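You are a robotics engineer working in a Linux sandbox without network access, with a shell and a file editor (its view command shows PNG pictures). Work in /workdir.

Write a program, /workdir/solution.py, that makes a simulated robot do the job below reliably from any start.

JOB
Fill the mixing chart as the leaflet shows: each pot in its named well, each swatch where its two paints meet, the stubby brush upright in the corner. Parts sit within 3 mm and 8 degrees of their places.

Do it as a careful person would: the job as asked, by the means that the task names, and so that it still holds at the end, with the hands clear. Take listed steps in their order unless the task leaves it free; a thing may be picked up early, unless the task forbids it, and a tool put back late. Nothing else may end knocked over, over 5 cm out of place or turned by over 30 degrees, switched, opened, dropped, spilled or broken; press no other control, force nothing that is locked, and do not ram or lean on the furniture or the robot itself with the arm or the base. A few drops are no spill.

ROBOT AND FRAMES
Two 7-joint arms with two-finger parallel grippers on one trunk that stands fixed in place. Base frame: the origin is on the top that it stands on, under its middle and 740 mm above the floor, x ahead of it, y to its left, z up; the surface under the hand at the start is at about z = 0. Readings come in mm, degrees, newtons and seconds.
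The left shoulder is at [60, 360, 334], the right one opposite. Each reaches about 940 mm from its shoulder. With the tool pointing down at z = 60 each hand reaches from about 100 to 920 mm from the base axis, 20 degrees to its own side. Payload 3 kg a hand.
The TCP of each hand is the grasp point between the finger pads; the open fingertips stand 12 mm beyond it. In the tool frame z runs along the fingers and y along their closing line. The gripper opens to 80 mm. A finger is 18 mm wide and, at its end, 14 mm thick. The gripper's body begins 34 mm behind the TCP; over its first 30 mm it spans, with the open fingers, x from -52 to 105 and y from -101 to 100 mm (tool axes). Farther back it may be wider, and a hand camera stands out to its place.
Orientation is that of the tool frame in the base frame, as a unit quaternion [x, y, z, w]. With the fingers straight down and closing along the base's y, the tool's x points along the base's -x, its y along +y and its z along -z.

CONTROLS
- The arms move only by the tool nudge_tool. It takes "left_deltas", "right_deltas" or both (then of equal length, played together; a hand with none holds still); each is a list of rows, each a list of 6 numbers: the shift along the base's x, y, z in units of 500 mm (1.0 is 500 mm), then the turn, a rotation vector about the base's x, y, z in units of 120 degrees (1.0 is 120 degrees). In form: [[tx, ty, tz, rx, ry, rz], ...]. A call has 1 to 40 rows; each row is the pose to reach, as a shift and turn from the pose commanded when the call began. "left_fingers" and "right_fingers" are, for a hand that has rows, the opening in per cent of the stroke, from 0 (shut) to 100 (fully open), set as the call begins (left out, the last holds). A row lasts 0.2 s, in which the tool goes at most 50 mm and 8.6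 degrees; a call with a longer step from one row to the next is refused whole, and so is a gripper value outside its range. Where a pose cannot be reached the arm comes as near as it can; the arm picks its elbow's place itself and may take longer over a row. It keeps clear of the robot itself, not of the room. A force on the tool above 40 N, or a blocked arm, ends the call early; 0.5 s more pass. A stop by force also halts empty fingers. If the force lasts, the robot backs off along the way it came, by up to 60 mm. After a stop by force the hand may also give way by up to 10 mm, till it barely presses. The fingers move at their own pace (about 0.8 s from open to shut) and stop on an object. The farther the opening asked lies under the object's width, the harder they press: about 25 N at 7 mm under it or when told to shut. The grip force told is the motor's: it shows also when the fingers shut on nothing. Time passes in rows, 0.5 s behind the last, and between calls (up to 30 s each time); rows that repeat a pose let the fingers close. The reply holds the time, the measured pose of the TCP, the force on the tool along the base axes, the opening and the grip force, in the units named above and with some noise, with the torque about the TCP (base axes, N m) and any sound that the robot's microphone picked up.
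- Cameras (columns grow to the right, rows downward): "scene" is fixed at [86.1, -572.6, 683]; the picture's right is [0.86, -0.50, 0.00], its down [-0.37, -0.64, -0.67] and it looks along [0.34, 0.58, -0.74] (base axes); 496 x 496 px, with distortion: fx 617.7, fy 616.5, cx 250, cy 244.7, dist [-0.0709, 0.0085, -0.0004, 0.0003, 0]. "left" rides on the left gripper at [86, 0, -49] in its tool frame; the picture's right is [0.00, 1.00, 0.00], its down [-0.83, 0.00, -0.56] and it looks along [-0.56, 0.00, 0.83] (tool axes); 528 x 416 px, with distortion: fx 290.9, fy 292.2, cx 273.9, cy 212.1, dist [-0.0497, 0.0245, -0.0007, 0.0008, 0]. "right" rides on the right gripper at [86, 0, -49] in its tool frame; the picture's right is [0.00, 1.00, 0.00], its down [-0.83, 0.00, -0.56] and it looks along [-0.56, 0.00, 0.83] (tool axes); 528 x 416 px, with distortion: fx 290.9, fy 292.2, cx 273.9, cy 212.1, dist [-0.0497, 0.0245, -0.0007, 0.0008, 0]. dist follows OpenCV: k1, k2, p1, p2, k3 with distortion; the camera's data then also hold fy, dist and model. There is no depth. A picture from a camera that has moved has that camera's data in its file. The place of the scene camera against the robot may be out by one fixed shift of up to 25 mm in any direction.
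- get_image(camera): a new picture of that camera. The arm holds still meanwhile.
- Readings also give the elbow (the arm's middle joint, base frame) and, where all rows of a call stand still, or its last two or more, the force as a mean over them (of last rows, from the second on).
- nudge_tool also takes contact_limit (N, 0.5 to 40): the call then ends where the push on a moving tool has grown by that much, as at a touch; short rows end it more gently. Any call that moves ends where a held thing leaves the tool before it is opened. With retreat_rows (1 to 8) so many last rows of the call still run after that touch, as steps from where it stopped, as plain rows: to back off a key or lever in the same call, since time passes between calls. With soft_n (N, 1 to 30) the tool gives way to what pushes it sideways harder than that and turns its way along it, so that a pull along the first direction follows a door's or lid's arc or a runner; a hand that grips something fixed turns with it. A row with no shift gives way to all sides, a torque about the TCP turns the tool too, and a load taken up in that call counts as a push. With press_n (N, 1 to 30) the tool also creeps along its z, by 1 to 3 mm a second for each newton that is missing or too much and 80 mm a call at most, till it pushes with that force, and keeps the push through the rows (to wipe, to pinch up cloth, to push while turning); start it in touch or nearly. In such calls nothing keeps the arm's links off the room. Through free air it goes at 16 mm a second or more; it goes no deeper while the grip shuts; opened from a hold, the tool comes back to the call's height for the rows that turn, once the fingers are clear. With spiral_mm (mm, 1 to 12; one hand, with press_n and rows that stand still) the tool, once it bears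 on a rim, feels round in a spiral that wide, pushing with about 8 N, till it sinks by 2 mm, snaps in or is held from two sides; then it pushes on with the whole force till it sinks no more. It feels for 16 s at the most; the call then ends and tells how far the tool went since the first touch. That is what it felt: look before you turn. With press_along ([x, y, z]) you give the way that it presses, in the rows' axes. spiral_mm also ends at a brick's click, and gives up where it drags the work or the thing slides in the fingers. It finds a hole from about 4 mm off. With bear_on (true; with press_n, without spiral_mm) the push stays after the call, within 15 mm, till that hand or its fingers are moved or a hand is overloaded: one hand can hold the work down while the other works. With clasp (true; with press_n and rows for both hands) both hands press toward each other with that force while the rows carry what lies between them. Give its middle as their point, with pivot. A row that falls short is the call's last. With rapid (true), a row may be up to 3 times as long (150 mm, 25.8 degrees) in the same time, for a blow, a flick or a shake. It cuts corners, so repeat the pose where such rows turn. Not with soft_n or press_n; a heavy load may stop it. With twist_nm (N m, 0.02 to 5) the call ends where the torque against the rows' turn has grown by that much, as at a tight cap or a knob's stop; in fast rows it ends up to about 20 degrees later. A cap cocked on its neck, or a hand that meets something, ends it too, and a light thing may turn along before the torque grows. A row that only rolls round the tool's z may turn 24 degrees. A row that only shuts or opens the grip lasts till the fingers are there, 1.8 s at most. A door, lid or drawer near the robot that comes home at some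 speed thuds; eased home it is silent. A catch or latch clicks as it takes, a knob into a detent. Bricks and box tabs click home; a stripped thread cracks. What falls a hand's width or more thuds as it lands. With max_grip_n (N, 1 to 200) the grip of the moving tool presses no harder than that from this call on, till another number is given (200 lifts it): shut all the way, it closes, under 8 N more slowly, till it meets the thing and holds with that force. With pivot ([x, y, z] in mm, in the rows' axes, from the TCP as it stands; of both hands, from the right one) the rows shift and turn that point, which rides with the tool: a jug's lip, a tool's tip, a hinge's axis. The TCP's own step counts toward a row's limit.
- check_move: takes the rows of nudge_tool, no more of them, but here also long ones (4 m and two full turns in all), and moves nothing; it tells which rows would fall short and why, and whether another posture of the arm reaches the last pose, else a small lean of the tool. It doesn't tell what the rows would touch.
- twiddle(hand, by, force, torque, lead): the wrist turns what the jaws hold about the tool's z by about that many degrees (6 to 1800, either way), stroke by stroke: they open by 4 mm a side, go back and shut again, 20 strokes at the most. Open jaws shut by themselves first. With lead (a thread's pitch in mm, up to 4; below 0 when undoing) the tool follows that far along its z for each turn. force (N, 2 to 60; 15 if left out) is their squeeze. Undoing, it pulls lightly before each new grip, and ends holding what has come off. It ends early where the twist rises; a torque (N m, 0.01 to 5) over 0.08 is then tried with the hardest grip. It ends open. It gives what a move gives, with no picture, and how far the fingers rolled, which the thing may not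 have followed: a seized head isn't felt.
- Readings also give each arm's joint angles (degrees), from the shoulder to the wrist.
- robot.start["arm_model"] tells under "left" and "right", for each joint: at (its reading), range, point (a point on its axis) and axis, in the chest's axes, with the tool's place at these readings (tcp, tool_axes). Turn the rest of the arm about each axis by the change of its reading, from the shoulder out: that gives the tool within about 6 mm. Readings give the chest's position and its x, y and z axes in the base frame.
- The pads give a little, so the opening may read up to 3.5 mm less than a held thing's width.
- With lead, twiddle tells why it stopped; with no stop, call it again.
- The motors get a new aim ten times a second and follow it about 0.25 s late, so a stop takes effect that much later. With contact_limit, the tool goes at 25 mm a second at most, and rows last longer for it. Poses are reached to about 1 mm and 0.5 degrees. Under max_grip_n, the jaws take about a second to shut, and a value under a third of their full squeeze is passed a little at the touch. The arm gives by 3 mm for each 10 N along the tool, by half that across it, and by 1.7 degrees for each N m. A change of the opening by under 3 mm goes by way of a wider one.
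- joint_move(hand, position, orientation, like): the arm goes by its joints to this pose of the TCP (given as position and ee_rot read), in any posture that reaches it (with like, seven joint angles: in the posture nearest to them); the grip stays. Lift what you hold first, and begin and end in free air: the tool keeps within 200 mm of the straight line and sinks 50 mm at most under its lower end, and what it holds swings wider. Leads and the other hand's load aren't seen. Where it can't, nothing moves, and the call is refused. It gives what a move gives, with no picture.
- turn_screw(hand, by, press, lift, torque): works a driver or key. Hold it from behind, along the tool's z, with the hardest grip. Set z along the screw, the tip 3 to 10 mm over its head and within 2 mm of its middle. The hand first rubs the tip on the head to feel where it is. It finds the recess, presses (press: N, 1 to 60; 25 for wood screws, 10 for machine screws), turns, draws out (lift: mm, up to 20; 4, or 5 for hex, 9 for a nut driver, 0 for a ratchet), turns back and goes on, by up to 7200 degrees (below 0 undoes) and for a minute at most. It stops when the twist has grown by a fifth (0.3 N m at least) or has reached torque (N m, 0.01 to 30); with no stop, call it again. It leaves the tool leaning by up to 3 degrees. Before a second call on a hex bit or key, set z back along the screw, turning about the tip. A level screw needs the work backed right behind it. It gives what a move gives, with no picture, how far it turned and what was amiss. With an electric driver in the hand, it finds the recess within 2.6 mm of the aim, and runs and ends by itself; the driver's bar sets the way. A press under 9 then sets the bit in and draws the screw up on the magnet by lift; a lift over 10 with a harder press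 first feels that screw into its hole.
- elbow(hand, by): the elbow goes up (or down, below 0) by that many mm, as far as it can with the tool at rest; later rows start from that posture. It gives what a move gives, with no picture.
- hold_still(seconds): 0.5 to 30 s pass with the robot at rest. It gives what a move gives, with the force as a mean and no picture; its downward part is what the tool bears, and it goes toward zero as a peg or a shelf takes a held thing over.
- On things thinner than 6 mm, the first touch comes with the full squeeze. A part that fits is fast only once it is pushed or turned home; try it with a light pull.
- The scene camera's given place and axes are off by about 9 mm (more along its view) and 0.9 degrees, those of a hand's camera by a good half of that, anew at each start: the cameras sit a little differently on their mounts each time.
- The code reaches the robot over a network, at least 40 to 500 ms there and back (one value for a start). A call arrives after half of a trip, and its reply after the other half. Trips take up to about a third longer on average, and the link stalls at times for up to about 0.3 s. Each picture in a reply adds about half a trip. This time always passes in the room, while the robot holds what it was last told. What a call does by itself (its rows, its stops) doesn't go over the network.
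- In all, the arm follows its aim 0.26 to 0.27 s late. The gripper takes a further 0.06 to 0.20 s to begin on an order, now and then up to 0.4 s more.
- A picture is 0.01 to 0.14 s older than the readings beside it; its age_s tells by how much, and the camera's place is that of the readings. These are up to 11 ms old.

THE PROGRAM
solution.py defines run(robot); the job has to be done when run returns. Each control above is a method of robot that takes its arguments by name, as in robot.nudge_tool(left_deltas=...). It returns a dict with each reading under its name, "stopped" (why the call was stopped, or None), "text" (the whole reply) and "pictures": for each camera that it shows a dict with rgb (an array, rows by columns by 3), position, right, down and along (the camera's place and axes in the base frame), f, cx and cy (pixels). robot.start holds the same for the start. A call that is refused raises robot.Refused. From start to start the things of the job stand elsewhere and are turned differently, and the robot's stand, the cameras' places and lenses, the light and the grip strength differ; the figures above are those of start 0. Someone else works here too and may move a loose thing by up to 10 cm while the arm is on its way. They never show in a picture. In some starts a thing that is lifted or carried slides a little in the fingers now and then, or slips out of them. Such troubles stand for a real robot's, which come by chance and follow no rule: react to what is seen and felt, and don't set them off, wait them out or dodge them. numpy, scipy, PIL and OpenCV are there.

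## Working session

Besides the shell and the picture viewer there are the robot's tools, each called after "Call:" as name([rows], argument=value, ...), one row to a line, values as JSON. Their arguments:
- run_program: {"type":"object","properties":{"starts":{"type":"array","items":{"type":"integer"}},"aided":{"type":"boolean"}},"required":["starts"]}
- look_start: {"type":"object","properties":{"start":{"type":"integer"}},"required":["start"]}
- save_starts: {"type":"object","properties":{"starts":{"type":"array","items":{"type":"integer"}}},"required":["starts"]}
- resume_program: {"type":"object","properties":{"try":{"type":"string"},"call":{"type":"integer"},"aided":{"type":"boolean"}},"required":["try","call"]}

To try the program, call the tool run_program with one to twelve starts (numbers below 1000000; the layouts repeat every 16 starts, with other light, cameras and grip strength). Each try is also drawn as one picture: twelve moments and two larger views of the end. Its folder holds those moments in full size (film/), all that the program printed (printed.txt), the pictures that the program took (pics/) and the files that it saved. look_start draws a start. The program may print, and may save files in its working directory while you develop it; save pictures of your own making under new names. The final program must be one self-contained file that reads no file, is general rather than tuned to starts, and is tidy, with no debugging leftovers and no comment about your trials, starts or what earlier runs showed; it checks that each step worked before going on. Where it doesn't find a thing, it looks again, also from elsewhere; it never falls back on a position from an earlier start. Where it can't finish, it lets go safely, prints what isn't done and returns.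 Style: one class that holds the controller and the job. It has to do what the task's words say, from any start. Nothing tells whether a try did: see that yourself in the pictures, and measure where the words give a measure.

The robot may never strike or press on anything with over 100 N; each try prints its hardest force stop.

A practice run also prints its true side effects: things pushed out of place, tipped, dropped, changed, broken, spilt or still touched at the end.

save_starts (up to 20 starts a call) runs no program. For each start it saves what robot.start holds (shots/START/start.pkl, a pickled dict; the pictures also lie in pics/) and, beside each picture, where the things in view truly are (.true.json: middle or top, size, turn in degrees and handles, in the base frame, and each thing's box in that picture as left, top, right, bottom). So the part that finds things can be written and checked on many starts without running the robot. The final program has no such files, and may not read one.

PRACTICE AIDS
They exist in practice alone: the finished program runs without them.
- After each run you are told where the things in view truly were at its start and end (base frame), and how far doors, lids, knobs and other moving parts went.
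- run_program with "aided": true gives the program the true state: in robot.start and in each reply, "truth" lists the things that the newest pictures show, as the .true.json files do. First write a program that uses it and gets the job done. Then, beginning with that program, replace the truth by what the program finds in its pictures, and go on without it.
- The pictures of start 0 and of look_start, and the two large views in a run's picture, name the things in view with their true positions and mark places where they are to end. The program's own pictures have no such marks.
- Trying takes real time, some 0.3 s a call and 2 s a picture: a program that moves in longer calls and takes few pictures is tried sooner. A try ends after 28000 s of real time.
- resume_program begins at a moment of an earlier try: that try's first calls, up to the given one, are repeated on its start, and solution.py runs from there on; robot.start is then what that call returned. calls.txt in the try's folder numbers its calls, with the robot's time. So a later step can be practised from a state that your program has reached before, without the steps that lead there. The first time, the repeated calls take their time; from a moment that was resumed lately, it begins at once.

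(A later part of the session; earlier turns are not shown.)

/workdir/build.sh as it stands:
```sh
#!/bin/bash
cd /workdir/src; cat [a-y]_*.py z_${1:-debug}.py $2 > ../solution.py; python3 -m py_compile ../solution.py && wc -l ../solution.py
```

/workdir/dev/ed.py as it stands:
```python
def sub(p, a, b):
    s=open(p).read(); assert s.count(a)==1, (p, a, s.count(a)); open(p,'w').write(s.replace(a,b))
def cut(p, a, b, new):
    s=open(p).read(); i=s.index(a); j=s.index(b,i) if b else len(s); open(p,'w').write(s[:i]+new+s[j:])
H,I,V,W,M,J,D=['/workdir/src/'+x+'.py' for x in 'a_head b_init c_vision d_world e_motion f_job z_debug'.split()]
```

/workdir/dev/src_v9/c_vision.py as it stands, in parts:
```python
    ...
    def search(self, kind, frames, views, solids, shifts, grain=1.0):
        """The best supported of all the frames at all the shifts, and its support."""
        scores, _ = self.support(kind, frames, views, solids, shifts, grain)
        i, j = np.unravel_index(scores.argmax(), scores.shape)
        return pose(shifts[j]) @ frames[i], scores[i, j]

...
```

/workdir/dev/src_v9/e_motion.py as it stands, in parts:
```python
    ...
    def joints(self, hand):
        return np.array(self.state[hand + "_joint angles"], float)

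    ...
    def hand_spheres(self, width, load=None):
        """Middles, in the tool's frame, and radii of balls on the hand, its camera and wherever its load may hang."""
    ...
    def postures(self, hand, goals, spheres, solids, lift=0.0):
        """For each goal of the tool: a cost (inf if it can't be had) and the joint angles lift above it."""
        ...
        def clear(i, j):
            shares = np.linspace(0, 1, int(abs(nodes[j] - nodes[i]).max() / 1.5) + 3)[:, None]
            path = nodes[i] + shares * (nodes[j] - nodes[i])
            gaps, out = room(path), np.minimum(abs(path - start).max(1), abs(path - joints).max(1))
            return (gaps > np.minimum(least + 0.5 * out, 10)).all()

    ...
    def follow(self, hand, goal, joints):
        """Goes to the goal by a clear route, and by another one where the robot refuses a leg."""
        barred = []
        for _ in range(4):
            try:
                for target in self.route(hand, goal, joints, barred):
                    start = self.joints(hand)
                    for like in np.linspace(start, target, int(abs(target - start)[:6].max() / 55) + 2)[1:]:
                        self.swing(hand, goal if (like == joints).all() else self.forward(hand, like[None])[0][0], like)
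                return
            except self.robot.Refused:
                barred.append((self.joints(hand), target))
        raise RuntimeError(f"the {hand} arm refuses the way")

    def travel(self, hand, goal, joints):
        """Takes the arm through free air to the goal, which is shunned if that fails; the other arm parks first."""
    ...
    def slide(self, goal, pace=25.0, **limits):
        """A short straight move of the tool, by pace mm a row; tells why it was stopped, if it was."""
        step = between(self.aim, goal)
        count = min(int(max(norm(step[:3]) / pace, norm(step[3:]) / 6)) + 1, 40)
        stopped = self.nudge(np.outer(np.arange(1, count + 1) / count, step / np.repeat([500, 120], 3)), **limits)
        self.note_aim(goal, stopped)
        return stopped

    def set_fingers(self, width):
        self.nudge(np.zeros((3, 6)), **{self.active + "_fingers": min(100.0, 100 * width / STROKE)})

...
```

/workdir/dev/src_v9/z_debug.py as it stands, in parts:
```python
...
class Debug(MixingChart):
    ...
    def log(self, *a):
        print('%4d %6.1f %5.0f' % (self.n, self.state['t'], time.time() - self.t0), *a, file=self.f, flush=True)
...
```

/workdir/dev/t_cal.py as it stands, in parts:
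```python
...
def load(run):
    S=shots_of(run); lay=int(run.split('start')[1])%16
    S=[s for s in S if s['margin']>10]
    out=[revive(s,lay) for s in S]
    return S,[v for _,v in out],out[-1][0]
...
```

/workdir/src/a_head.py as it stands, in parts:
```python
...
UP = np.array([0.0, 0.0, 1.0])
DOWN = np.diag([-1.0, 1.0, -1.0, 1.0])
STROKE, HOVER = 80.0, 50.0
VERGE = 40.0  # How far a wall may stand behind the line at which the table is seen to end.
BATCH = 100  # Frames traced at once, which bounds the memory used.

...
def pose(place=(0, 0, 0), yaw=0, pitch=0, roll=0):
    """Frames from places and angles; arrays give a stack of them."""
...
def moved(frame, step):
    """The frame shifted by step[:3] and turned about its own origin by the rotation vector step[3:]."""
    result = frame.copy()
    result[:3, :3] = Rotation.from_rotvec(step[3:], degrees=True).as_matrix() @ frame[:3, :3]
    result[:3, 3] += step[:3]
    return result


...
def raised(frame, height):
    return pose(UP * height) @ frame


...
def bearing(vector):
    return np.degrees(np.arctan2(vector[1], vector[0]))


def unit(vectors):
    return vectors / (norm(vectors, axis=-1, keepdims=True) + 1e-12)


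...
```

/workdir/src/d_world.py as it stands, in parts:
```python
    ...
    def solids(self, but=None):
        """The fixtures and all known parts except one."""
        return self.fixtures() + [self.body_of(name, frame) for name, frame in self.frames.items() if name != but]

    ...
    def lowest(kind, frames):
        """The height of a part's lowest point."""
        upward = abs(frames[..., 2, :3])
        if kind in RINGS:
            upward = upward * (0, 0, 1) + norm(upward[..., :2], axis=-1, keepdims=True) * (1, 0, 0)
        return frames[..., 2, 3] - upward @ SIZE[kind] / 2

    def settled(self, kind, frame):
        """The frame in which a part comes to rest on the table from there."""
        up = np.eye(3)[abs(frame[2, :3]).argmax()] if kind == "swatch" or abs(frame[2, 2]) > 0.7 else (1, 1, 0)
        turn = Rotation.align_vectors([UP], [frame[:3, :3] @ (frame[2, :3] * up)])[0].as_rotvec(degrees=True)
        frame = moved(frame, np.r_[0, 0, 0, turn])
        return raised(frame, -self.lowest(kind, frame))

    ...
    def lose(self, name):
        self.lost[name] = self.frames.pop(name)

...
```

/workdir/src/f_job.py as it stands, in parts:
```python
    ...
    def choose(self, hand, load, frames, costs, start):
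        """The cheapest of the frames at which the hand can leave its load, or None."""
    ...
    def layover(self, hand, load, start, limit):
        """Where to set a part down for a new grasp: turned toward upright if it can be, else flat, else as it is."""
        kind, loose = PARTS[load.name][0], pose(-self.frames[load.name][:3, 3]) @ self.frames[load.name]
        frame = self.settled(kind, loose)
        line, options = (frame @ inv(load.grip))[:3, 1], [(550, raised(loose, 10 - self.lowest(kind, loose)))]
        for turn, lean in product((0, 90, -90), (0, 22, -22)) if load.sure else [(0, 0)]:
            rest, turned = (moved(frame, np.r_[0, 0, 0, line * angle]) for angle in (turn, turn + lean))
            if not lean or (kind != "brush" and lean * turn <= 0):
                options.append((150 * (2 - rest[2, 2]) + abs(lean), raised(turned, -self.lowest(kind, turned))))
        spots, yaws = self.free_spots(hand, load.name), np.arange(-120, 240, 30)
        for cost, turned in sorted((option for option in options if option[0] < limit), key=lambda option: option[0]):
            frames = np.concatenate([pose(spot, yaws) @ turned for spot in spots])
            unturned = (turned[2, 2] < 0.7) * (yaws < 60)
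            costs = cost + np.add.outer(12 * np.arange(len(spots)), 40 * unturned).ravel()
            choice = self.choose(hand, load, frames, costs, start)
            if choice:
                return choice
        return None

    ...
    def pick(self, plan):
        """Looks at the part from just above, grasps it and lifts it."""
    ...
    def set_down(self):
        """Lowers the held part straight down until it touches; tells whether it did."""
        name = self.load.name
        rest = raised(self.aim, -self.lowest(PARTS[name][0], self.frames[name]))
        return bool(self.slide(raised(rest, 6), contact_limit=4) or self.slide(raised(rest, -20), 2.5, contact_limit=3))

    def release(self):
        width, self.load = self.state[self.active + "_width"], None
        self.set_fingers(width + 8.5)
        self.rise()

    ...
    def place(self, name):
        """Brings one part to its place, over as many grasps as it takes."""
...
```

```bash
cd /workdir && cat > dev/x_wall.py <<'E'
def _stage(self, name, x, skew):
    global GRASPS
    saved, GRASPS = GRASPS, (((54,), (0,), (0,), (16,), 0, 0),)
    self.shunned.clear(); wall = self.board[1, 3] + 630
    plan = self.plan(name); GRASPS = saved
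    self.pick(plan); hand, load = self.active, self.load
    frame = self.settled('pot', pose(-self.frames[name][:3, 3]) @ self.frames[name]); line = (frame @ inv(load.grip))[:3, 1]
    frames = []
    for turn in (90, -90, 80, -80):
        T = moved(frame, np.r_[0, 0, 0, line * turn]); T = raised(T, -self.lowest('pot', T))
        frames += [pose((x, wall - 160, 0), y + skew - bearing(T[:3, 2])) @ T for y in (0, 180)]
    goal = self.choose(hand, load, np.array(frames), np.ones(len(frames)), self.joints(hand))
    self.travel(hand, raised(goal.frame @ inv(load.grip), HOVER), goal.joints); self.way_out = self.aim
    self.set_down(); self.release(); self.frames[name] = self.settled('pot', self.frames[name])
    G = (pose((x, wall - 215, 85), 90) @ DOWN @ pose(pitch=-12))[None]
    c, q = self.postures(hand, G, self.hand_spheres(46), self.solids())
    self.travel(hand, G[0], q[0]); self.set_fingers(8)
    self.slide(raised(G[0], -63), contact_limit=5); self.slide(pose((0, 157, -63)) @ G[0], 16); self.slide(pose((0, 60, 60)) @ G[0])
    self.lose(name); self.log('STAGED', name)
def _fill(self):
    for name, x, skew in (('blue pot', 327, 0), ('green pot', 500, 0), ('red pot', 420, 15)):
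        _stage(self, name, x, skew); self.place(name)
Debug.fill = _fill
def _stop(self): raise RuntimeError('end of scenario')
Debug.inspect = _stop
E
./build.sh debug ../dev/x_wall.py
```

```text
1499 ../solution.py
```

Call:
run_program(starts=[7])

```text
start 7: the program ran to its end; ended at 160 s after 95 calls; force stops 0; side effects: none; picture: runs/030_start7/film.png
truly, at the start (base frame, mm): yellow sample pot middle [502.0, 225.0, 17.0], turned 48.0 degrees; magenta sample pot middle [393.0, 384.0, 17.0], turned -68.0 degrees; green sample pot middle [377.0, 475.0, 17.0], turned 4.0 degrees; black sample pot middle [286.0, 434.0, 17.0], turned 96.0 degrees; white sample pot middle [483.0, 541.0, 17.0], turned 3.0 degrees; blue sample pot middle [282.0, 545.0, 17.0], turned -67.0 degrees; red sample pot middle [425.0, 554.0, 17.0], turned 156.0 degrees; cream swatch middle [431.0, -194.0, 10.0], turned -52.0 degrees; pale pink swatch middle [159.0, 238.0, 10.0], turned 131.0 degrees; mint swatch middle [223.0, -43.0, 10.0], turned -103.0 degrees; grey swatch middle [308.0, -105.0, 10.0], turned -112.0 degrees; leaf green swatch middle [617.0, -167.0, 10.0], turned 72.0 degrees; violet swatch middle [150.0, 67.0, 10.0], turned -106.0 degrees; teal swatch middle [504.0, -92.0, 10.0], turned -177.0 degrees; navy swatch middle [105.0, -144.0, 10.0], turned -179.0 degrees; orange swatch middle [311.0, -275.0, 10.0], turned -7.0 degrees
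truly, at the end (base frame, mm): yellow sample pot middle [502.0, 225.0, 17.0], turned 48.0 degrees; magenta sample pot middle [393.0, 384.0, 17.0], turned -68.0 degrees; green sample pot middle [377.0, 475.0, 17.0], turned 4.0 degrees; black sample pot middle [286.0, 434.0, 17.0], turned 96.0 degrees; white sample pot middle [483.0, 541.0, 17.0], turned 3.0 degrees; blue sample pot middle [317.0, 467.0, 15.0], turned 39.0 degrees; red sample pot middle [432.0, 559.0, 17.0], turned 157.0 degrees; cream swatch middle [431.0, -194.0, 10.0], turned -52.0 degrees; pale pink swatch middle [159.0, 238.0, 10.0], turned 131.0 degrees; mint swatch middle [223.0, -43.0, 10.0], turned -103.0 degrees; grey swatch middle [308.0, -105.0, 10.0], turned -112.0 degrees; leaf green swatch middle [617.0, -167.0, 10.0], turned 72.0 degrees; violet swatch middle [150.0, 67.0, 10.0], turned -106.0 degrees; teal swatch middle [504.0, -92.0, 10.0], turned -177.0 degrees; navy swatch middle [105.0, -144.0, 10.0], turned -179.0 degrees; orange swatch middle [311.0, -275.0, 10.0], turned -7.0 degrees
Not in place: yellow pot, magenta pot, green pot, black pot, white pot, blue pot, red pot, cream swatch, pale pink swatch, mint swatch, grey swatch, leaf green swatch, violet swatch, teal swatch, navy swatch, orange swatch, crimson swatch, brown swatch, maroon swatch, brush.
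calls 95 real 154 MB 309 pecks 0 ['90:left arm refuses way']
```

```bash
cd /workdir && tail -42 runs/030_start7/log.txt | cut -c1-420
```

```text
  55   93.2    91   look right 15
  56   96.0    92   jm right [ 419.8 -121.6  278.5] y0 t34 err 0.7 dq 3.0 [ 23.   2.   4. 122.  13.  87.  23.] w 80.0 arm [56.] 
  57   97.7    94   jm right [523.6  26.5 253. ] y0 t29 err 0.3 dq 1.0 [31. 29.  4. 88. 14. 88. 32.] w 80.0 arm [36.] 
  59   98.8    96   look right 16
  60  100.9    97   jm right [264.1  26.3 245.8] y-0 t39 err 0.2 dq 5.0 [ 44.   2.   6. 130.  30.  77.  36.] w 80.0 arm [56.] 
  62  102.0    99   look right 17
  63  105.3   101   jm right [ 340.3 -369.6  470.2] y-0 t-0 err 0.5 dq 0.0 [ -2. -51.   0. 141.  -0.  90.  -2.] w 80.0 arm [31.] 
  64  107.0   102   jm left [448.  338.8 396.1] y-0 t15 err 0.4 dq 0.0 [  2. -21.   0. 129.   2.  87.   2.] w 80.0 arm [44.] 
  65  108.6   103   jm left [524.2 294.9 253.4] y0 t29 err 0.8 dq 2.0 [  4.   9.   3. 116.   3.  84.   6.] w 80.0 arm [54.] 
  67  109.7   104   look left 18
  68  111.9   106   jm left [264.  295.9 245.9] y-0 t39 err 0.6 dq 1.0 [ 11. -27.   0. 158.   7.  87.   8.] w 80.0 arm [38.] 
  70  112.9   107   look left 19
  71  115.4   108   jm left [523.5 565.  253. ] y0 t30 err 0.6 dq 3.0 [-17.  14.  -4. 109.  -9.  84. -17.] w 80.0 arm [51.] 
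  73  116.5   110   look left 20
  74  118.8   111   jm left [264.2 564.5 246.1] y-0 t39 err 0.3 dq 1.0 [-32. -18.  -0. 151. -20.  82. -23.] w 80.0 arm [48.] 
  76  119.9   113   look left 21
  76  119.9   126 SCAN (0.1,) {} {'red pot': ([425.0, 553.0, 17.0], 1.0), 'white pot': ([484.0, 540.0, 17.0], 1.0), 'magenta pot': ([393.0, 383.0, 17.0], 1.0), 'blue pot': ([282.0, 544.0, 17.0], 1.0), 'green pot': ([378.0, 474.0, 17.0], 1.0), 'yellow pot': ([502.0, 224.0, 17.0], 1.0), 'black pot': ([286.0, 432.0, 17.0], 1.0), 'cream swatch': ([431.0, -195.0, 10.0], 1.0), 'grey swatch': ([309.0, -106.0, 10.0], 1.0), '
  76  119.9   126 NAMES []
  76  119.9   127 PLAN blue pot [282. 544.  17.] [ 0. -0.  1.] ('left', '[282.5 544.1  26. ] y45 t54', 46, 'final', False)
  77  136.3   133   jm left [282.7 544.2  75.8] y45 t54 err 0.3 dq 2.0 [-40.  21.  -1. 138.   3.  75.   1.] w 80.0 arm [20.] 
  78  137.9   135   fingers 46.0 46.0 0.0 F [0.7, 0.9, 0.0]
  80  139.1   136   look left 22
  80  139.1   136 TRACK blue pot loose ok [-0.4  -0.04 -0.   -0.    0.   -0.  ] sup 0.91
  80  139.1   136   track green pot loose ok [-0.54 -0.22  0.    0.    0.    0.  ] sup 0.80
  80  139.1   136   track black pot loose ok [-0.31  0.19 -0.    0.    0.   -0.  ] sup 0.79
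  80  139.1   136   track brush loose ok [-0.06 -0.24 -0.   -0.    0.    1.4 ] sup 0.69
  81  140.2   137   sl [282.1 544.1  76. ] err [-0.25 -0.77  0.   -0.1   0.03 -0.08]  F [-0.3, 0.2, 0.0] dq 0.0 w 46.0 
  82  142.8   138   sl [282.1 544.1  26. ] err [ 0.55  1.33  0.1   0.02  0.02 -0.17] 5 F [0.1, -0.5, 0.1] dq 8.0 w 46.0 
  83  144.3   139   fingers 0 28.8 24.5 F [0.7, -0.3, 0.4]
  84  145.3   141   sl [282.2 544.4  76. ] err [ 0.21 -1.31  0.2  -0.05  0.16 -0.11]  F [0.1, 0.5, -0.4] dq 8.0 w 28.8 
  85  145.3   141 REFUSED joint_move left ('[335.3 639.2  70.5] y-180 t-26', array([[ -43.,   15.,    2.,  143.,  -25.,   45., -200.]]), 'arm', array([22.]), 'hand', array([220.])) it found no way there; nothing moved
  86  147.7   144   jm left [305.4 325.7 121.5] y45 t54 err 0.3 dq 0.0 [-13.   5.   2. 155.  28.  72.  12.] w 28.8 arm [56.] 
  87  147.7   144 REFUSED joint_move left ('[335.3 639.1  70.5] y-180 t-26', array([[ -43.,   15.,    2.,  143.,  -25.,   45., -200.]]), 'arm', array([22.]), 'hand', array([220.])) it found no way there; nothing moved
  88  147.7   145 REFUSED joint_move left ('[337.2 383.5  70.5] y-180 t-26', array([[ -11.,    4.,    7.,  160.,   -4.,   42., -181.]]), 'arm', array([56.]), 'hand', array([42.])) it found no way there; nothing moved
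  89  150.5   147   jm left [320.4 482.6  96. ] y112 t14 err 0.1 dq 8.0 [-22.   2.  -8. 157.  14.  51.  74.] w 28.8 arm [57.] 
  90  150.5   147 REFUSED joint_move left ('[335.3 639.2  70.5] y-180 t-26', array([[ -43.,   15.,    2.,  143.,  -25.,   45., -200.]]), 'arm', array([22.]), 'hand', array([220.])) it found no way there; nothing moved
  90  150.5   147 TROUBLE the left arm refuses the way 
  91  153.6   149   sl [320.3 482.5  35.5] err [-0.05 -0.4   1.19 -0.04 -0.25 -0.16] 4 F [0.3, 0.7, -0.5] dq 12.0 w 28.8 
  92  155.2   151   sl [320.3 482.5   9.5] err [ 0.15 -0.2  18.69 -0.04 -0.25 -0.16] 3 F [1.2, 0.6, 1.2] dq 2.0 w 28.8 stopped in row 5 (
  93  156.6   152   fingers 37.3 37.2 0.2 F [-0.5, -0.2, -0.3]
  94  157.8   153   sl [320.4 482.5  96. ] err [-0.58 -1.15 -1.61 -0.06 -0.   -0.05]  F [-0.5, 0.1, 0.0] dq 14.0 w 37.2 
  95  160.4   154   jm left [339.6 369.7 470.6] y0 t-0 err 0.8 dq 0.0 [ -2. -51.   0. 141.   0.  90.  -2.] w 37.2 arm [31.] 
```

View /workdir/runs/030_start7/film.png

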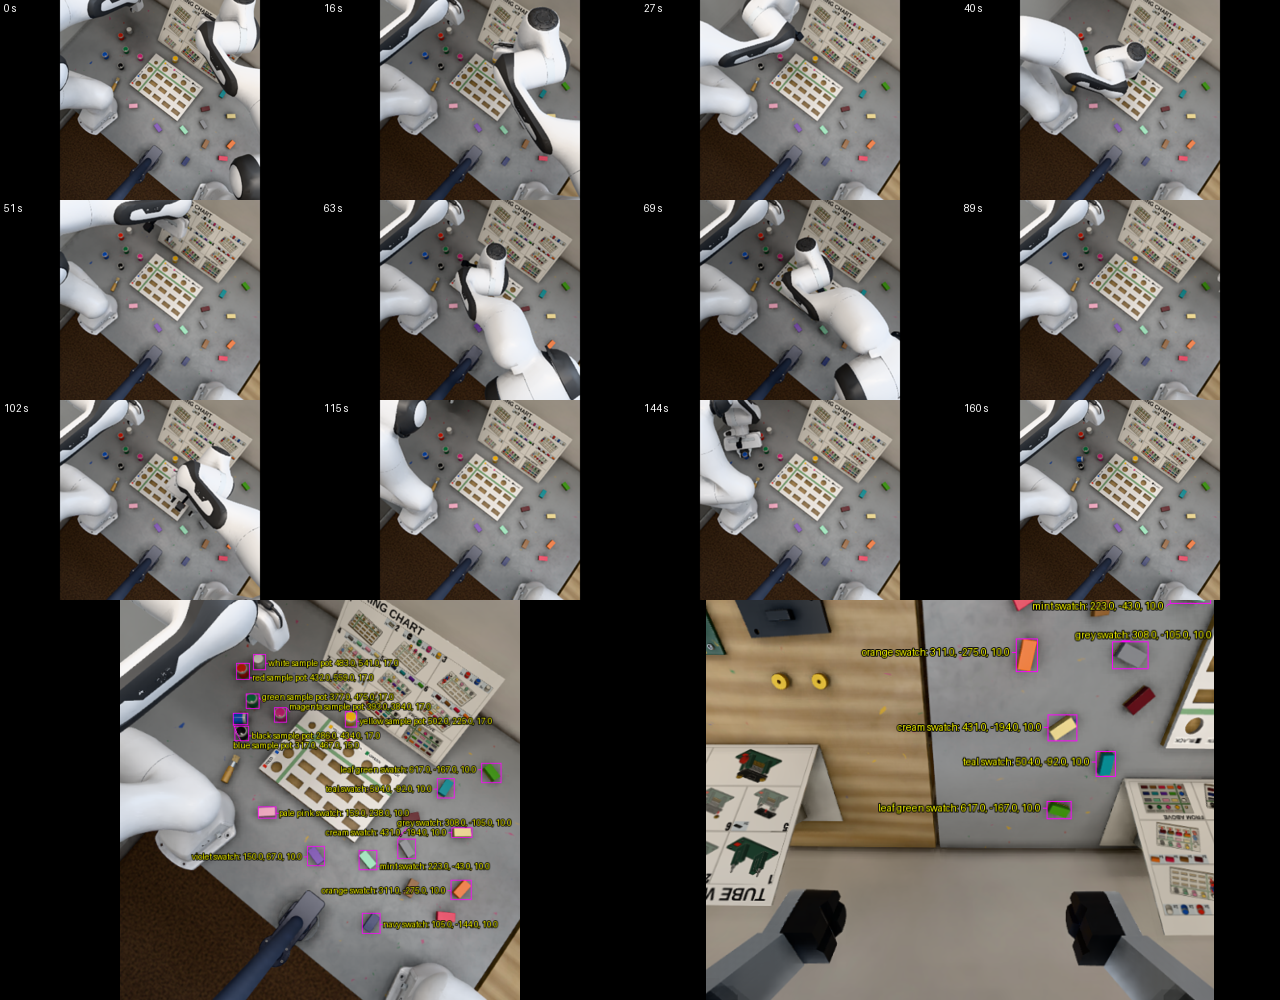

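```bash
cd /workdir && cat > /tmp/a.py <<'E'
import re,glob,numpy as np
acc=[];ref=[]
for f in sorted(glob.glob('/workdir/runs/*/log.txt')):
    last={}
    for l in open(f):
        m=re.search(r'jm (left|right) \[(.*?)\] y(\S+) t(\S+) err \S+ dq \S+ \[(.*?)\] w (\S+)',l)
        if m:
            q=np.array(m[5].split(),float); p=np.array(m[2].split(),float)
            if m[1] in last: acc.append((f[14:26],l[:4],abs(q-last[m[1]][0])[6],last[m[1]][2],m[4],last[m[1]][1][2],p[2],m[6],q))
            last[m[1]]=(q,p,m[4],m[6])
        m=re.search(r"REFUSED joint_move (left|right) \('\[(.*?)\] y(\S+) t(\S+)', array\(\[\[(.*?)\]\]\)(.*)",l)
        if m:
            q=np.array(m[5].split(','),float); print('REF',f[14:26],l[:4],m[1],last[m[1]][1],'t',last[m[1]][2],'w',last[m[1]][3],'->',m[2],'t',m[4],q,'dq',q-last[m[1]][0],m[6][-40:-14])
big=[a for a in acc if a[2]>170]
print(len(acc),len(big))
for a in big[:40]: print(*a)
print('j7 min',min(a[-1][6] for a in acc), 'tilt min', sorted(float(a[4]) for a in acc)[:20])
E
python3 /tmp/a.py | cut -c1-260 | tail -90
```

```text
REF 023_start150  205 right [256.  303.5  78.8] t 0 w 37.5 -> 234.3 339.6  76.  t 0 [  76.   49.   -0.   83.    0.   48. -119.] dq [  4.   5.  -2.  -9.   2.   4. -25.] ])) it found no way there;
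REF 023_start150  207 right [276.9 203.5  76. ] t 0 w 37.5 -> 234.3 339.6  76.  t 0 [  76.   49.   -0.   83.    0.   48. -119.] dq [ 10.  17.  -3. -32.   3.  15.   5.] ])) it found no way there;
REF 023_start150  520 right [497.3 -90.7  74.2] t 28 w 79.7 -> 365.9 -24.4 201.4 t 28 [ 40.  -6.  12. 150. -48.  33. -75.] dq [ 51. -37. -16.   8.   0.  43. 108.] ])) it found no way there;
REF 023_start151  473 left [201.9 394.6  66.7] t 54 w 29.3 -> 427.7 295.4 117.2 t -36 [   2.   13.    2.  137.   12.   65. -169.] dq [  31.    4.    0.  -28.   -1.    5. -171.] ])) it found no way there;
REF 023_start157   86 right [290.1 209.1  75.6] t -0 w 79.8 -> 255.9 348.7  76.  t -0 [ 75.  52.   0.  78.  -0.  50. -75.] dq [  9.  19.  -2. -35.   2.  16.   6.] ])) it found no way there;
REF 023_start157   88 right [272.5 279.  195.9] t -0 w 79.8 -> 255.9 348.7  76.  t -0 [ 75.  52.   0.  78.  -0.  50. -75.] dq [  3.  22.   1. -19.  -0.  -3.   4.] ])) it found no way there;
REF 023_start157   91 right [299.7 167.1 240.8] t -0 w 79.8 -> 255.9 348.7  76.  t -0 [ 75.  52.   0.  78.  -0.  50. -75.] dq [  9.  41.   1. -41.  -0.   0.  10.] ])) it found no way there;
REF 023_start170  363 left [160.2 -89.7  73.1] t 15 w 37.4 ->   41.1 -149.5   73.4 t 15 [ 85.  24.   5. 126.  12.  41.  31.] dq [14.  4.  1. -9.  4.  1. 11.] ])) it found no way there;
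REF 023_start170  365 left [161.  -89.6  73.2] t -15 w 37.4 ->   41.3 -149.3   73.4 t -15 [  85.   24.    5.  126.   12.   41. -149.] dq [14.  4.  0. -9.  4.  1. 12.] ])) it found no way there;
REF 023_start170  367 left [196.5 -71.8  73.1] t 3 w 37.4 ->   41.2 -149.4   73.9 t 20 [ 87.  27.   3. 121.   9.  51.  18.] dq [ 15.   8.   3. -14.   7.  10.  95.] ])) it found no way there;
REF 023_start170  369 left [ 119.1 -110.3   73.2] t 14 w 37.4 ->   41.2 -149.4   73.9 t 20 [ 87.  27.   3. 121.   9.  51.  18.] dq [ 4.  5.  4. -8.  3.  5. 48.] ])) it found no way there;
REF 023_start170  370 left [ 119.1 -110.3   73.2] t 14 w 37.4 ->   80.2 -129.8   73.5 t 18 [ 85.  25.   1. 125.   8.  49.  -6.] dq [ 2.  3.  2. -4.  2.  3. 24.] ])) it found no way there;
REF 023_start170  372 left [  80.6 -129.5  333.3] t 18 w 37.4 ->   41.2 -149.4   73.9 t 20 [ 87.  27.   3. 121.   9.  51.  18.] dq [  3.  26.   2.   6.   3. -32.  20.] ])) it found no way there;
REF 023_start170  374 left [160.9 -89.4  73.8] t -20 w 37.4 ->   41.2 -149.4   73.9 t -20 [  87.   27.    3.  121.    9.   51. -162.] dq [16.  5. -2. -9.  7.  3.  9.] ])) it found no way there;
REF 023_start170  376 left [ 101.1 -119.   334.6] t -20 w 37.4 ->   41.2 -149.4   73.9 t -20 [  87.   27.    3.  121.    9.   51. -162.] dq [ 17.  27. -10.   5.   3. -32.   2.] ])) it found no way there;
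REF 025_start172   80 right [407.1 -45.  322.3] t 0 w 79.8 ->  93.4 186.   76.  t -0 [ 87.  25.   0. 127.  -0.  28.  -3.] dq [ 45.  38.  -1.  -7.  -0. -30.   0.] ])) it found no way there;
REF 025_start172   82 right [250.3  70.7 198.9] t 0 w 79.8 ->  93.4 185.9  76.  t -0 [ 87.  25.   0. 127.  -0.  28.  -3.] dq [ 35.  26. -14. -15.  -0. -11.  -2.] ])) it found no way there;
REF 025_start172   84 right [192.3 112.  195.7] t 0 w 79.8 ->  93.4 185.9  76.  t -0 [ 87.  25.   0. 127.  -0.  28.  -3.] dq [ 31.  23. -18. -11.   1. -12.  11.] ])) it found no way there;
REF 025_start172   86 right [192.4 112.1 195.6] t 0 w 79.8 ->  93.4 185.9  76.  t -0 [ 87.  25.   0. 127.  -0.  28.  -3.] dq [ 31.  23. -18. -11.   1. -12.  12.] ])) it found no way there;
REF 025_start172   87 right [192.4 112.1 195.6] t 0 w 79.8 ->  93.4 185.9  76.  t 0 [ 55.  29.  30. 126. -28.  31.   1.] dq [ -1.  27.  12. -12. -27.  -9.  16.] ])) it found no way there;
REF 025_start172   89 right [192.8 112.2 315.3] t 0 w 79.8 ->  93.4 185.9  76.  t 0 [ 55.  29.  30. 126. -28.  31.   1.] dq [  0.  38.  12.  -5. -31. -27.  19.] ])) it found no way there;
REF 025_start172   91 right [143.3 149.7 455.8] t 0 w 79.8 ->  93.4 185.9  76.  t 0 [ 55.  29.  30. 126. -28.  31.   1.] dq [ -3.  38.   8.  16. -31. -48.  20.] ])) it found no way there;
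REF 025_start172   95 right [434.5 -79.  310.3] t 5 w 79.8 ->  93.4 186.   76.  t 0 [ 55.  29.  30. 126. -28.  31.   1.] dq [ 30.  40.  14.  -8. -14. -29.   2.] ])) it found no way there;
REF 025_start172  502 right [268.3 205.2 103.2] t -15 w 51.2 -> 221.1 341.  103.  t -15 [  69.   47.    7.   84.   13.   51. -100.] dq [ 12.  17.  -3. -30.  -2.  11.  10.] ])) it found no way there;
REF 025_start172  504 right [297.6 123.6 223.5] t -15 w 51.2 -> 221.1 340.9 103.  t -15 [  69.   47.    7.   84.   13.   51. -100.] dq [ 19.  39.  -4. -41.  -3.  -1.  15.] ])) it found no way there;
REF 025_start173   87 right [289.9 209.1  75.9] t 0 w 79.9 -> 255.2 348.4  76.  t -0 [ 75.  52.   0.  78.  -0.  50. -75.] dq [  9.  19.  -2. -35.   2.  16.   5.] ])) it found no way there;
REF 025_start173   89 right [272.3 278.3 196.7] t 0 w 79.9 -> 255.2 348.4  76.  t -0 [ 75.  52.   0.  78.  -0.  50. -75.] dq [  7.  22.  -5. -19.   3.  -3.   1.] ])) it found no way there;
REF 025_start173   92 right [299.8 166.9 241.8] t 0 w 79.9 -> 255.2 348.4  76.  t -0 [ 75.  52.   0.  78.  -0.  50. -75.] dq [ 12.  41.  -2. -40.   1.   0.   9.] ])) it found no way there;
REF 025_start179  184 right [318.  194.5  91.4] t -15 w 29.2 -> 220.8 285.3  76.  t -0 [ 76.  40.   0. 100.  -0.  40. -74.] dq [  8.  11.   3. -24.   1.  28. -81.] ])) it found no way there;
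REF 025_start179  186 right [269.8 241.1  83.3] t -8 w 37.4 -> 220.8 285.3  76.  t -0 [ 76.  40.   0. 100.  -0.  40. -74.] dq [  6.   7.   0. -14.  -4.  15. -36.] ])) it found no way there;
REF 025_start179  188 right [268.8 170.8  76. ] t 0 w 37.4 -> 220.8 285.3  76.  t -0 [ 76.  40.   0. 100.  -0.  40. -74.] dq [ 10.  12.  -2. -23.   2.  10.   6.] ])) it found no way there;
REF 025_start179  190 right [297.2 102.4 196.2] t 0 w 37.4 -> 220.8 285.3  76.  t -0 [ 76.  40.   0. 100.  -0.  40. -74.] dq [ 16.  34.  -3. -33.   1.  -1.  13.] ])) it found no way there;
REF 025_start179  191 right [297.2 102.4 196.2] t 0 w 37.4 -> 220.8 285.3  76.  t -0 [ 76.  40.   0. 100.  -0.  40. -89.] dq [ 16.  34.  -3. -33.   1.  -1.  -2.] ])) it found no way there;
REF 025_start179  193 right [268.2 171.3  75.8] t 0 w 37.4 -> 220.8 285.3  76.  t -0 [ 76.  40.   0. 100.  -0.  40. -89.] dq [ 10.  12.  -2. -22.   2.  10.   6.] ])) it found no way there;
REF 025_start179  195 right [296.5 102.4 335.7] t 0 w 37.4 -> 220.8 285.2  76.  t -0 [ 76.  40.   0. 100.  -0.  40. -89.] dq [ 17.  45.  -4. -24.  -0. -21.  13.] ])) it found no way there;
REF 025_start179  199 right [477.9 -44.9 361.1] t 0 w 37.4 -> 220.8 285.4  76.  t -0 [ 76.  40.   0. 100.  -0.  40. -89.] dq [ 41.  45.  -2. -20.  -0. -25. -43.] ])) it found no way there;
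REF 025_start181  106 right [455.5 -29.1 346.9] t -5 w 80.2 -> 185.5 271.2  76.  t -15 [ 67.  37.  10. 108.  16.  32. -88.] dq [ 36.  44.   4. -17.   8. -29. -43.] ])) it found no way there;
REF 025_start181  108 right [247.3 163.4 121. ] t -15 w 80.2 -> 185.5 271.1  76.  t -15 [ 67.  37.  10. 108.  16.  32. -88.] dq [ 12.  16.  -3. -19.  -4.  -1.  11.] ])) it found no way there;
REF 025_start181  110 right [285.1  97.9 241.3] t -15 w 80.2 -> 185.5 271.1  76.  t -15 [ 67.  37.  10. 108.  16.  32. -88.] dq [ 18.  36.  -2. -24.  -4. -16.  15.] ])) it found no way there;
REF 025_start181  112 right [307.9  59.3 361.3] t -15 w 80.2 -> 185.5 271.1  76.  t -15 [ 67.  37.  10. 108.  16.  32. -88.] dq [ 22.  48.   1. -19.  -2. -35.  16.] ])) it found no way there;
REF 025_start182  202 right [320.3 195.4  89.5] t 0 w 29.1 -> 235.4 339.6  76.  t 0 [  76.   49.   -0.   83.    0.   48. -119.] dq [ 13.  18.  -2. -30.   2.  12. -95.] ])) it found no way there;
REF 025_start182  204 right [277.1 266.8  82.3] t 0 w 37.3 -> 235.4 339.6  76.  t 0 [  76.   49.   -0.   83.    0.   48. -119.] dq [  8.  10.  -3. -17.   3.   7. -49.] ])) it found no way there;
REF 025_start182  206 right [256.2 302.8  78.6] t -0 w 37.3 -> 235.4 339.6  76.  t 0 [  76.   49.   -0.   83.    0.   48. -119.] dq [  4.   5.  -2.  -9.   2.   4. -25.] ])) it found no way there;
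REF 025_start182  208 right [277.6 203.7  75.9] t -0 w 37.3 -> 235.4 339.6  76.  t 0 [  76.   49.   -0.   83.    0.   48. -119.] dq [ 10.  17.  -2. -32.   2.  15.   6.] ])) it found no way there;
REF 030_start7/l   85 left [282.7 544.2  75.8] t 54 w 80.0 -> 335.3 639.2  70.5 t -26 [ -43.   15.    2.  143.  -25.   45. -200.] dq [  -3.   -6.    3.    5.  -28.  -30. -201.] ])) it found no way there;
REF 030_start7/l   87 left [305.4 325.7 121.5] t 54 w 28.8 -> 335.3 639.1  70.5 t -26 [ -43.   15.    2.  143.  -25.   45. -200.] dq [ -30.   10.    0.  -12.  -53.  -27. -212.] ])) it found no way there;
REF 030_start7/l   88 left [305.4 325.7 121.5] t 54 w 28.8 -> 337.2 383.5  70.5 t -26 [ -11.    4.    7.  160.   -4.   42. -181.] dq [   2.   -1.    5.    5.  -32.  -30. -193.] ])) it found no way there;
REF 030_start7/l   90 left [320.4 482.6  96. ] t 14 w 28.8 -> 335.3 639.2  70.5 t -26 [ -43.   15.    2.  143.  -25.   45. -200.] dq [ -21.   13.   10.  -14.  -39.   -6. -274.] ])) it found no way there;
13576 137
013_start0/l  910 192.0 6 6 241.8 241.9 79.7 [  10.    8.   51.  128.   -5.   41. -200.]
013_start0/l  913 201.0 6 -0 241.9 72.1 79.7 [ 34.  19.   2. 140.   3.  21.   1.]
013_start0/l 1386 182.0 0 -8 118.1 121.0 18.1 [  18.   -1.   -8.  156.    2.   33. -172.]
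013_start0/l 1450 175.0 -0 29 106.2 144.2 0.0 [ 12.   9.  -4. 136.   5.  64.   5.]
013_start0/l 2407 190.0 21 -28 146.8 64.9 79.4 [  -7.   12.   14.  151.   44.   34. -148.]
013_start0/l 2424 257.0 6 -15 144.8 64.8 80.1 [  14.   12.    0.  150.   -6.   33. -186.]
013_start0/l 2431 192.0 -15 29 64.8 143.8 59.9 [ 12.  10.  -1. 134.   6.  65.   6.]
013_start2/l  358 196.0 21 -9 146.5 132.3 80.1 [ 115.  -16.  -40.  167.  -27.   36. -194.]
013_start2/l  378 196.0 21 -9 147.0 132.2 80.1 [ 115.  -16.  -40.  167.  -27.   36. -194.]
013_start2/l  398 196.0 21 -9 146.7 132.3 80.1 [ 116.  -16.  -40.  167.  -28.   36. -194.]
013_start2/l  418 196.0 21 -9 147.0 132.9 80.1 [ 116.  -16.  -40.  167.  -28.   36. -194.]
013_start2/l  438 196.0 21 -9 146.5 132.7 80.1 [ 115.  -16.  -40.  167.  -28.   36. -194.]
013_start2/l  458 196.0 21 -9 146.9 132.5 80.1 [ 116.  -16.  -41.  167.  -28.   36. -194.]
013_start2/l  478 195.0 21 -9 147.0 132.7 80.1 [ 117.  -16.  -41.  167.  -28.   36. -193.]
013_start2/l  498 195.0 21 -9 146.8 132.4 80.1 [ 116.  -17.  -41.  167.  -29.   36. -193.]
013_start2/l  518 196.0 21 -9 147.1 132.2 80.1 [ 116.  -16.  -40.  167.  -28.   36. -194.]
013_start2/l  538 196.0 21 -9 147.0 132.4 80.1 [ 116.  -16.  -41.  167.  -28.   36. -194.]
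013_start2/l  558 196.0 21 -9 146.6 132.4 80.1 [ 115.  -16.  -40.  167.  -28.   36. -194.]
013_start2/l  578 195.0 21 -9 146.7 132.5 80.1 [ 116.  -16.  -41.  167.  -28.   36. -193.]
013_start2/l  598 196.0 21 -9 146.7 132.2 80.1 [ 117.  -16.  -42.  167.  -28.   36. -194.]
013_start2/l  618 196.0 21 -9 146.7 132.7 80.1 [ 116.  -16.  -41.  167.  -28.   36. -194.]
013_start2/l 1088 196.0 21 -9 146.9 132.7 79.8 [ 116.  -16.  -40.  167.  -28.   36. -194.]
013_start2/l 1108 196.0 21 -9 146.6 131.9 79.8 [ 115.  -16.  -40.  167.  -28.   36. -194.]
013_start2/l 1128 195.0 21 -9 146.7 132.8 79.8 [ 116.  -17.  -41.  167.  -28.   36. -193.]
013_start2/l 1148 195.0 21 -9 146.8 132.2 79.8 [ 116.  -17.  -41.  167.  -29.   36. -193.]
013_start2/l 1168 195.0 21 -9 146.8 132.2 79.8 [ 117.  -17.  -42.  167.  -29.   36. -193.]
013_start2/l 1188 195.0 21 -9 146.6 132.3 79.8 [ 117.  -16.  -41.  167.  -28.   36. -193.]
013_start2/l 1208 196.0 21 -9 146.6 132.5 79.8 [ 116.  -16.  -40.  167.  -27.   36. -194.]
013_start2/l 1228 196.0 21 -8 146.8 132.5 79.8 [ 116.  -17.  -41.  167.  -28.   36. -194.]
013_start2/l 1248 196.0 21 -9 146.1 131.9 79.8 [ 115.  -16.  -40.  167.  -28.   36. -194.]
013_start2/l 1268 196.0 21 -9 146.6 132.3 79.8 [ 116.  -16.  -41.  167.  -28.   36. -194.]
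013_start2/l 1288 196.0 21 -9 146.7 132.3 79.8 [ 116.  -16.  -41.  167.  -28.   36. -194.]
013_start2/l 1308 196.0 21 -9 146.7 132.4 79.8 [ 116.  -16.  -40.  167.  -28.   36. -194.]
013_start2/l 1328 196.0 21 -9 146.7 132.7 79.8 [ 116.  -17.  -42.  167.  -28.   36. -194.]
013_start2/l 1348 196.0 21 -9 146.2 132.5 79.8 [ 116.  -16.  -40.  167.  -28.   36. -194.]
013_start2/l 1373 196.0 21 -9 146.0 132.5 79.8 [ 115.  -16.  -40.  167.  -28.   36. -194.]
013_start2/l 1393 196.0 21 -9 146.4 132.4 79.8 [ 115.  -16.  -40.  167.  -28.   36. -194.]
013_start2/l 1413 195.0 21 -9 147.0 132.3 79.8 [ 116.  -16.  -41.  167.  -28.   36. -193.]
013_start2/l 1433 196.0 21 -9 146.2 132.6 79.8 [ 116.  -17.  -42.  167.  -29.   36. -194.]
013_start2/l 1453 196.0 21 -9 146.4 131.8 79.8 [ 117.  -16.  -42.  167.  -28.   36. -194.]
j7 min -205.0 tilt min [-50.0, -42.0, -42.0, -41.0, -41.0, -38.0, -38.0, -36.0, -36.0, -36.0, -36.0, -36.0, -33.0, -30.0, -30.0, -29.0, -28.0, -28.0, -28.0, -28.0]
```

```bash
cd /workdir && sed -i "s/; print('REF'.*$//" /tmp/a.py && sed -i '/^big=/,$d' /tmp/a.py && cat >> /tmp/a.py <<'E'
held=lambda w: 27.5<float(w)<30 or 17<float(w)<22 or 42<float(w)<44
b=[a for a in acc if held(a[7]) and a[0]>'016' and a[2]>120]
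print(len(b))
for a in sorted(b,key=lambda a:-a[2])[:14]: print(*a)
print('tilt change with load')
for a in sorted([a for a in acc if held(a[7]) and a[0]>'016'],key=lambda a:-abs(float(a[3])-float(a[4])))[:16]: print(*a)
print('tilt change no load')
for a in sorted([a for a in acc if not held(a[7]) and a[0]>'016'],key=lambda a:-abs(float(a[3])-float(a[4])))[:8]: print(*a)
E
python3 /tmp/a.py; grep -E '^ 4(69|7[0-9]) ' runs/023_start151/log.txt | grep -v track | cut -c1-170
```

```text
39
019_start110  485 246.0 0 -28 64.0 67.0 43.5 [ -38.   20.    4.  134.  -22.   51. -197.]
023_start157  181 208.0 -28 40 112.4 72.2 29.0 [-19.  36.   9. 109.  29.  64.  34.]
016_start39/  404 195.0 28 28 74.1 133.2 21.1 [  36.   30.   30.  126.  -24.    2. -187.]
022_start131  302 195.0 -15 48 131.3 74.5 29.9 [ 24.   3.  -7. 168.  -9.  57.  -2.]
023_start147  296 195.0 -16 48 131.5 74.0 29.0 [ 24.   4.  -7. 167.  -9.  57.  -2.]
016_start47/  464 194.0 -27 -0 91.5 470.3 29.3 [ -2. -51.   0. 141.   0.  90.  -2.]
021_start115  372 194.0 -15 48 133.0 73.8 29.2 [ 23.   3.  -6. 168.  -9.  57.  -2.]
023_start151  378 194.0 28 28 74.7 134.1 20.8 [  36.   30.   30.  127.  -25.    2. -186.]
020_start110  301 192.0 40 -28 67.0 73.0 29.2 [ -34.   24.    4.  127.    6.   57. -171.]
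022_start123  429 189.0 28 28 74.1 133.0 21.3 [  36.   30.   30.  127.  -24.    2. -187.]
025_start171  389 189.0 28 28 75.8 134.3 21.3 [  36.   30.   30.  127.  -24.    2. -187.]
017_start107  423 188.0 28 28 74.4 131.9 21.1 [  37.   30.   29.  126.  -24.    2. -186.]
016_start39/  512 182.0 54 -36 112.6 117.6 18.0 [   3.   13.    2.  137.   12.   65. -168.]
019_start110  583 182.0 -15 53 66.2 73.1 28.7 [-22.  35.  -3. 113.  -8.  85.  -8.]
tilt change with load
016_start39/  512 182.0 54 -36 112.6 117.6 18.0 [   3.   13.    2.  137.   12.   65. -168.]
021_start119  565 182.0 48 -42 113.2 117.0 18.3 [   1.   16.    3.  133.   12.   72. -169.]
023_start151  475 181.0 54 -36 111.1 116.7 18.0 [   2.   13.    2.  137.   12.   65. -168.]
021_start115  177 148.0 54 -28 109.4 67.1 43.3 [ -34.   11.    3.  151.   20.   44. -165.]
022_start133  127 174.0 -28 47 135.4 67.5 28.8 [-10.  24.  -4. 131. -14.  70. -10.]
017_start106  156 136.0 40 -28 67.3 73.2 29.1 [ -26.   40.    1.   97.   -2.   71. -182.]
019_start110  493 178.0 -28 40 67.0 72.8 28.8 [-23.  26.  -8. 126. -19.  64. -19.]
019_start110  583 182.0 -15 53 66.2 73.1 28.7 [-22.  35.  -3. 113.  -8.  85.  -8.]
019_start111  266 140.0 -28 40 67.0 71.6 28.9 [ -2.  37. -12. 109. -31.  61. -39.]
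020_start110  125 123.0 -15 53 65.9 73.4 28.6 [  3.  39. -17. 110. -45.  62. -39.]
020_start110  215 170.0 -15 53 66.2 71.9 28.5 [-22.  34.  -7. 116. -21.  79. -17.]
020_start110  301 192.0 40 -28 67.0 73.0 29.2 [ -34.   24.    4.  127.    6.   57. -171.]
020_start111  137 160.0 40 -28 67.6 72.8 28.8 [  55.   31.   14.  118.   26.   47. -134.]
022_start133  553 146.0 -28 40 67.1 74.1 28.9 [ -9.  21.  -2. 133.  -0.  66.  -1.]
023_start157  181 208.0 -28 40 112.4 72.2 29.0 [-19.  36.   9. 109.  29.  64.  34.]
023_start147  296 195.0 -16 48 131.5 74.0 29.0 [ 24.   4.  -7. 167.  -9.  57.  -2.]
tilt change no load
016_start40/  719 171.0 -50 29 116.7 144.2 26.9 [42. 40.  6. 87. 18. 74. 39.]
021_start115  155 159.0 -24 54 156.1 67.2 79.9 [  0.  12. -44. 167.  24.  61.  -6.]
022_start131  558 182.0 -24 54 111.7 119.1 80.1 [ 42.  -4.   3. 168.  -8.  71.  -3.]
016_start28/  123 57.0 48 -28 90.3 335.7 37.9 [-15. -20.  35. 143.  43.  34. -56.]
017_start108  115 35.0 54 -15 90.9 335.6 37.3 [  8. -14.  12. 137.  14.  44. -34.]
022_start123  190 154.0 -28 40 89.3 120.9 37.0 [-16.  20. -13. 128. -34.  60. -34.]
023_start151  484 185.0 -36 29 116.7 205.1 25.9 [ 17.  -4.   8. 141.  13.  70.  17.]
017_start106  206 96.0 -4 60 101.4 75.7 38.4 [-57.  10.  -1. 164.   2.  65.   0.]
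 469  988.1  1760   sl [202.4 395.3  66.8] err [-0.58 -0.53 -0.23 -0.08  0.09 -0.1 ]  F [0.1, -0.5, -0.1] dq 2.0 w 46.6 
 470  990.8  1762   sl [202.4 395.3  16.8] err [ 0.82 -0.33 -0.93 -0.11  0.02 -0.23] 5 F [-0.2, 0.5, 0.1] dq 13.0 w 46.6 
 471  992.5  1763   fingers 0 18.0 41.2 F [0.1, -0.1, 0.4]
 472  993.9  1765   sl [202.6 395.2  66.8] err [ 1.01 -0.45 -0.53  0.19 -0.1   0.01]  F [-0.6, 0.0, -0.4] dq 13.0 w 18.0 
 473  993.9  1767 REFUSED joint_move left ('[427.7 295.4 117.2] y-165 t-36', array([[   2.,   13.,    2.,  137.,   12.,   65., -169.]]), 'arm', array([52.]), 'hand', arra
 474  996.8  1769   jm left [258.3 236.6 111.1] y43 t54 err 0.4 dq 14.0 [-13.   1.  19. 163.  42.  65.  13.] w 18.0 arm [23.] 
 475 1002.7  1774   jm left [427.7 295.3 116.7] y-165 t-36 err 0.5 dq 0.0 [   2.   13.    2.  137.   12.   65. -168.] w 18.0 arm [52.] 
 477 1003.9  1777   look left 83
 477 1003.9  1777 GAUGE brush ok [-0.5 -1.   0.4  0.6 -0.3  0. ] 0.56
 477 1003.9  1777 BOARD [-0.79 -0.28  0.14] 0.57 dz 0.39
 478 1007.2  1779   sl [426.9 296.5  78.3] err [-0.48  0.12  0.35  0.   -0.07  0.07] 6 F [-0.1, -0.6, 0.3] dq 6.0 w 18.0 
 479 1009.3  1781   sl [426.9 296.5  64.3] err [-0.38 -0.08  2.15  0.   -0.07  0.07] 3.5 F [0.5, 1.1, 0.8] dq 2.0 w 18.0 stopped in row 6 (
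 479 1009.3  1781   peck [-0.37  0.01 -0.36] [0.77 0.93 0.8 ]
 479 1009.3  1781 INSERT brush left True 1 [-0.37  0.01 -0.36] [426.5 296.4  66.4] y-165 t-36
```

```bash
cd /workdir && cat > /tmp/e.py <<'E'
exec(open('/workdir/dev/ed.py').read())
sub(M,"""                    for like in np.linspace(start, target, int(abs(target - start)[:6].max() / 55) + 2)[1:]:""",
"""                    for like in np.linspace(start, target, int((abs(target - start) / STRIDE).max()) + 2)[1:]:""")
sub(H,"""BATCH = 100""","""STRIDE = (55,) * 6 + (110,)  # The most that each joint turns in one move.
BATCH = 100""")
sub(J,"""        frame = self.settled(kind, loose)
        line, options""","""        line = (loose @ inv(load.grip))[:3, 1]
        level = moved(loose, np.r_[0, 0, 0, unit(np.cross(UP, line)) * np.degrees(np.arcsin(line[2]))])
        frame = self.settled(kind, level)
        line, options""")
E
python3 /tmp/e.py && ./build.sh debug ../dev/x_wall.py
```

```text
1502 ../solution.py
```

Call:
run_program(starts=[7])

```text
start 7: the program ran to its end; ended at 744 s after 447 calls; force stops 0; side effects: none; picture: runs/031_start7/film.png
truly, at the start (base frame, mm): yellow sample pot middle [502.0, 225.0, 17.0], turned 48.0 degrees; magenta sample pot middle [393.0, 384.0, 17.0], turned -68.0 degrees; green sample pot middle [377.0, 475.0, 17.0], turned 4.0 degrees; black sample pot middle [286.0, 434.0, 17.0], turned 96.0 degrees; white sample pot middle [483.0, 541.0, 17.0], turned 3.0 degrees; blue sample pot middle [282.0, 545.0, 17.0], turned -67.0 degrees; red sample pot middle [425.0, 554.0, 17.0], turned 156.0 degrees; cream swatch middle [431.0, -194.0, 10.0], turned -52.0 degrees; pale pink swatch middle [159.0, 238.0, 10.0], turned 131.0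 degrees; mint swatch middle [223.0, -43.0, 10.0], turned -103.0 degrees; grey swatch middle [308.0, -105.0, 10.0], turned -112.0 degrees; leaf green swatch middle [617.0, -167.0, 10.0], turned 72.0 degrees; violet swatch middle [150.0, 67.0, 10.0], turned -106.0 degrees; teal swatch middle [504.0, -92.0, 10.0], turned -177.0 degrees; navy swatch middle [105.0, -144.0, 10.0], turned -179.0 degrees; orange swatch middle [311.0, -275.0, 10.0], turned -7.0 degrees
truly, at the end (base frame, mm): yellow sample pot middle [494.0, 165.0, 17.0], turned 49.0 degrees; magenta sample pot middle [393.0, 384.0, 17.0], turned -68.0 degrees; green sample pot middle [421.0, 108.0, 31.0], turned -139.0 degrees; black sample pot middle [286.0, 434.0, 17.0], turned 96.0 degrees; white sample pot middle [483.0, 541.0, 17.0], turned 3.0 degrees; blue sample pot middle [320.0, 295.0, 31.0], turned 41.0 degrees; red sample pot middle [269.0, 295.0, 31.0], turned 176.0 degrees; cream swatch middle [431.0, -194.0, 10.0], turned -52.0 degrees; pale pink swatch middle [159.0, 238.0, 10.0], turned 131.0 degrees; mint swatch middle [223.0, -43.0, 10.0], turned -103.0 degrees; grey swatch middle [308.0, -105.0, 10.0], turned -112.0 degrees; leaf green swatch middle [617.0, -167.0, 10.0], turned 72.0 degrees; violet swatch middle [150.0, 67.0, 10.0], turned -106.0 degrees; teal swatch middle [504.0, -92.0, 10.0], turned -177.0 degrees; navy swatch middle [105.0, -144.0, 10.0], turned -179.0 degrees; orange swatch middle [311.0, -275.0, 10.0], turned -7.0 degrees
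Not in place: yellow pot, magenta pot, black pot, white pot, cream swatch, pale pink swatch, mint swatch, grey swatch, leaf green swatch, violet swatch, teal swatch, navy swatch, orange swatch, crimson swatch, brown swatch, maroon swatch, brush.
calls 447 real 792 MB 310 pecks 4 ['seek blue pot', 'seek blue pot', 'seek green pot', 'seek green pot', '302:slid', 'seek red pot', 'seek red pot', '445:end of scenario']
```

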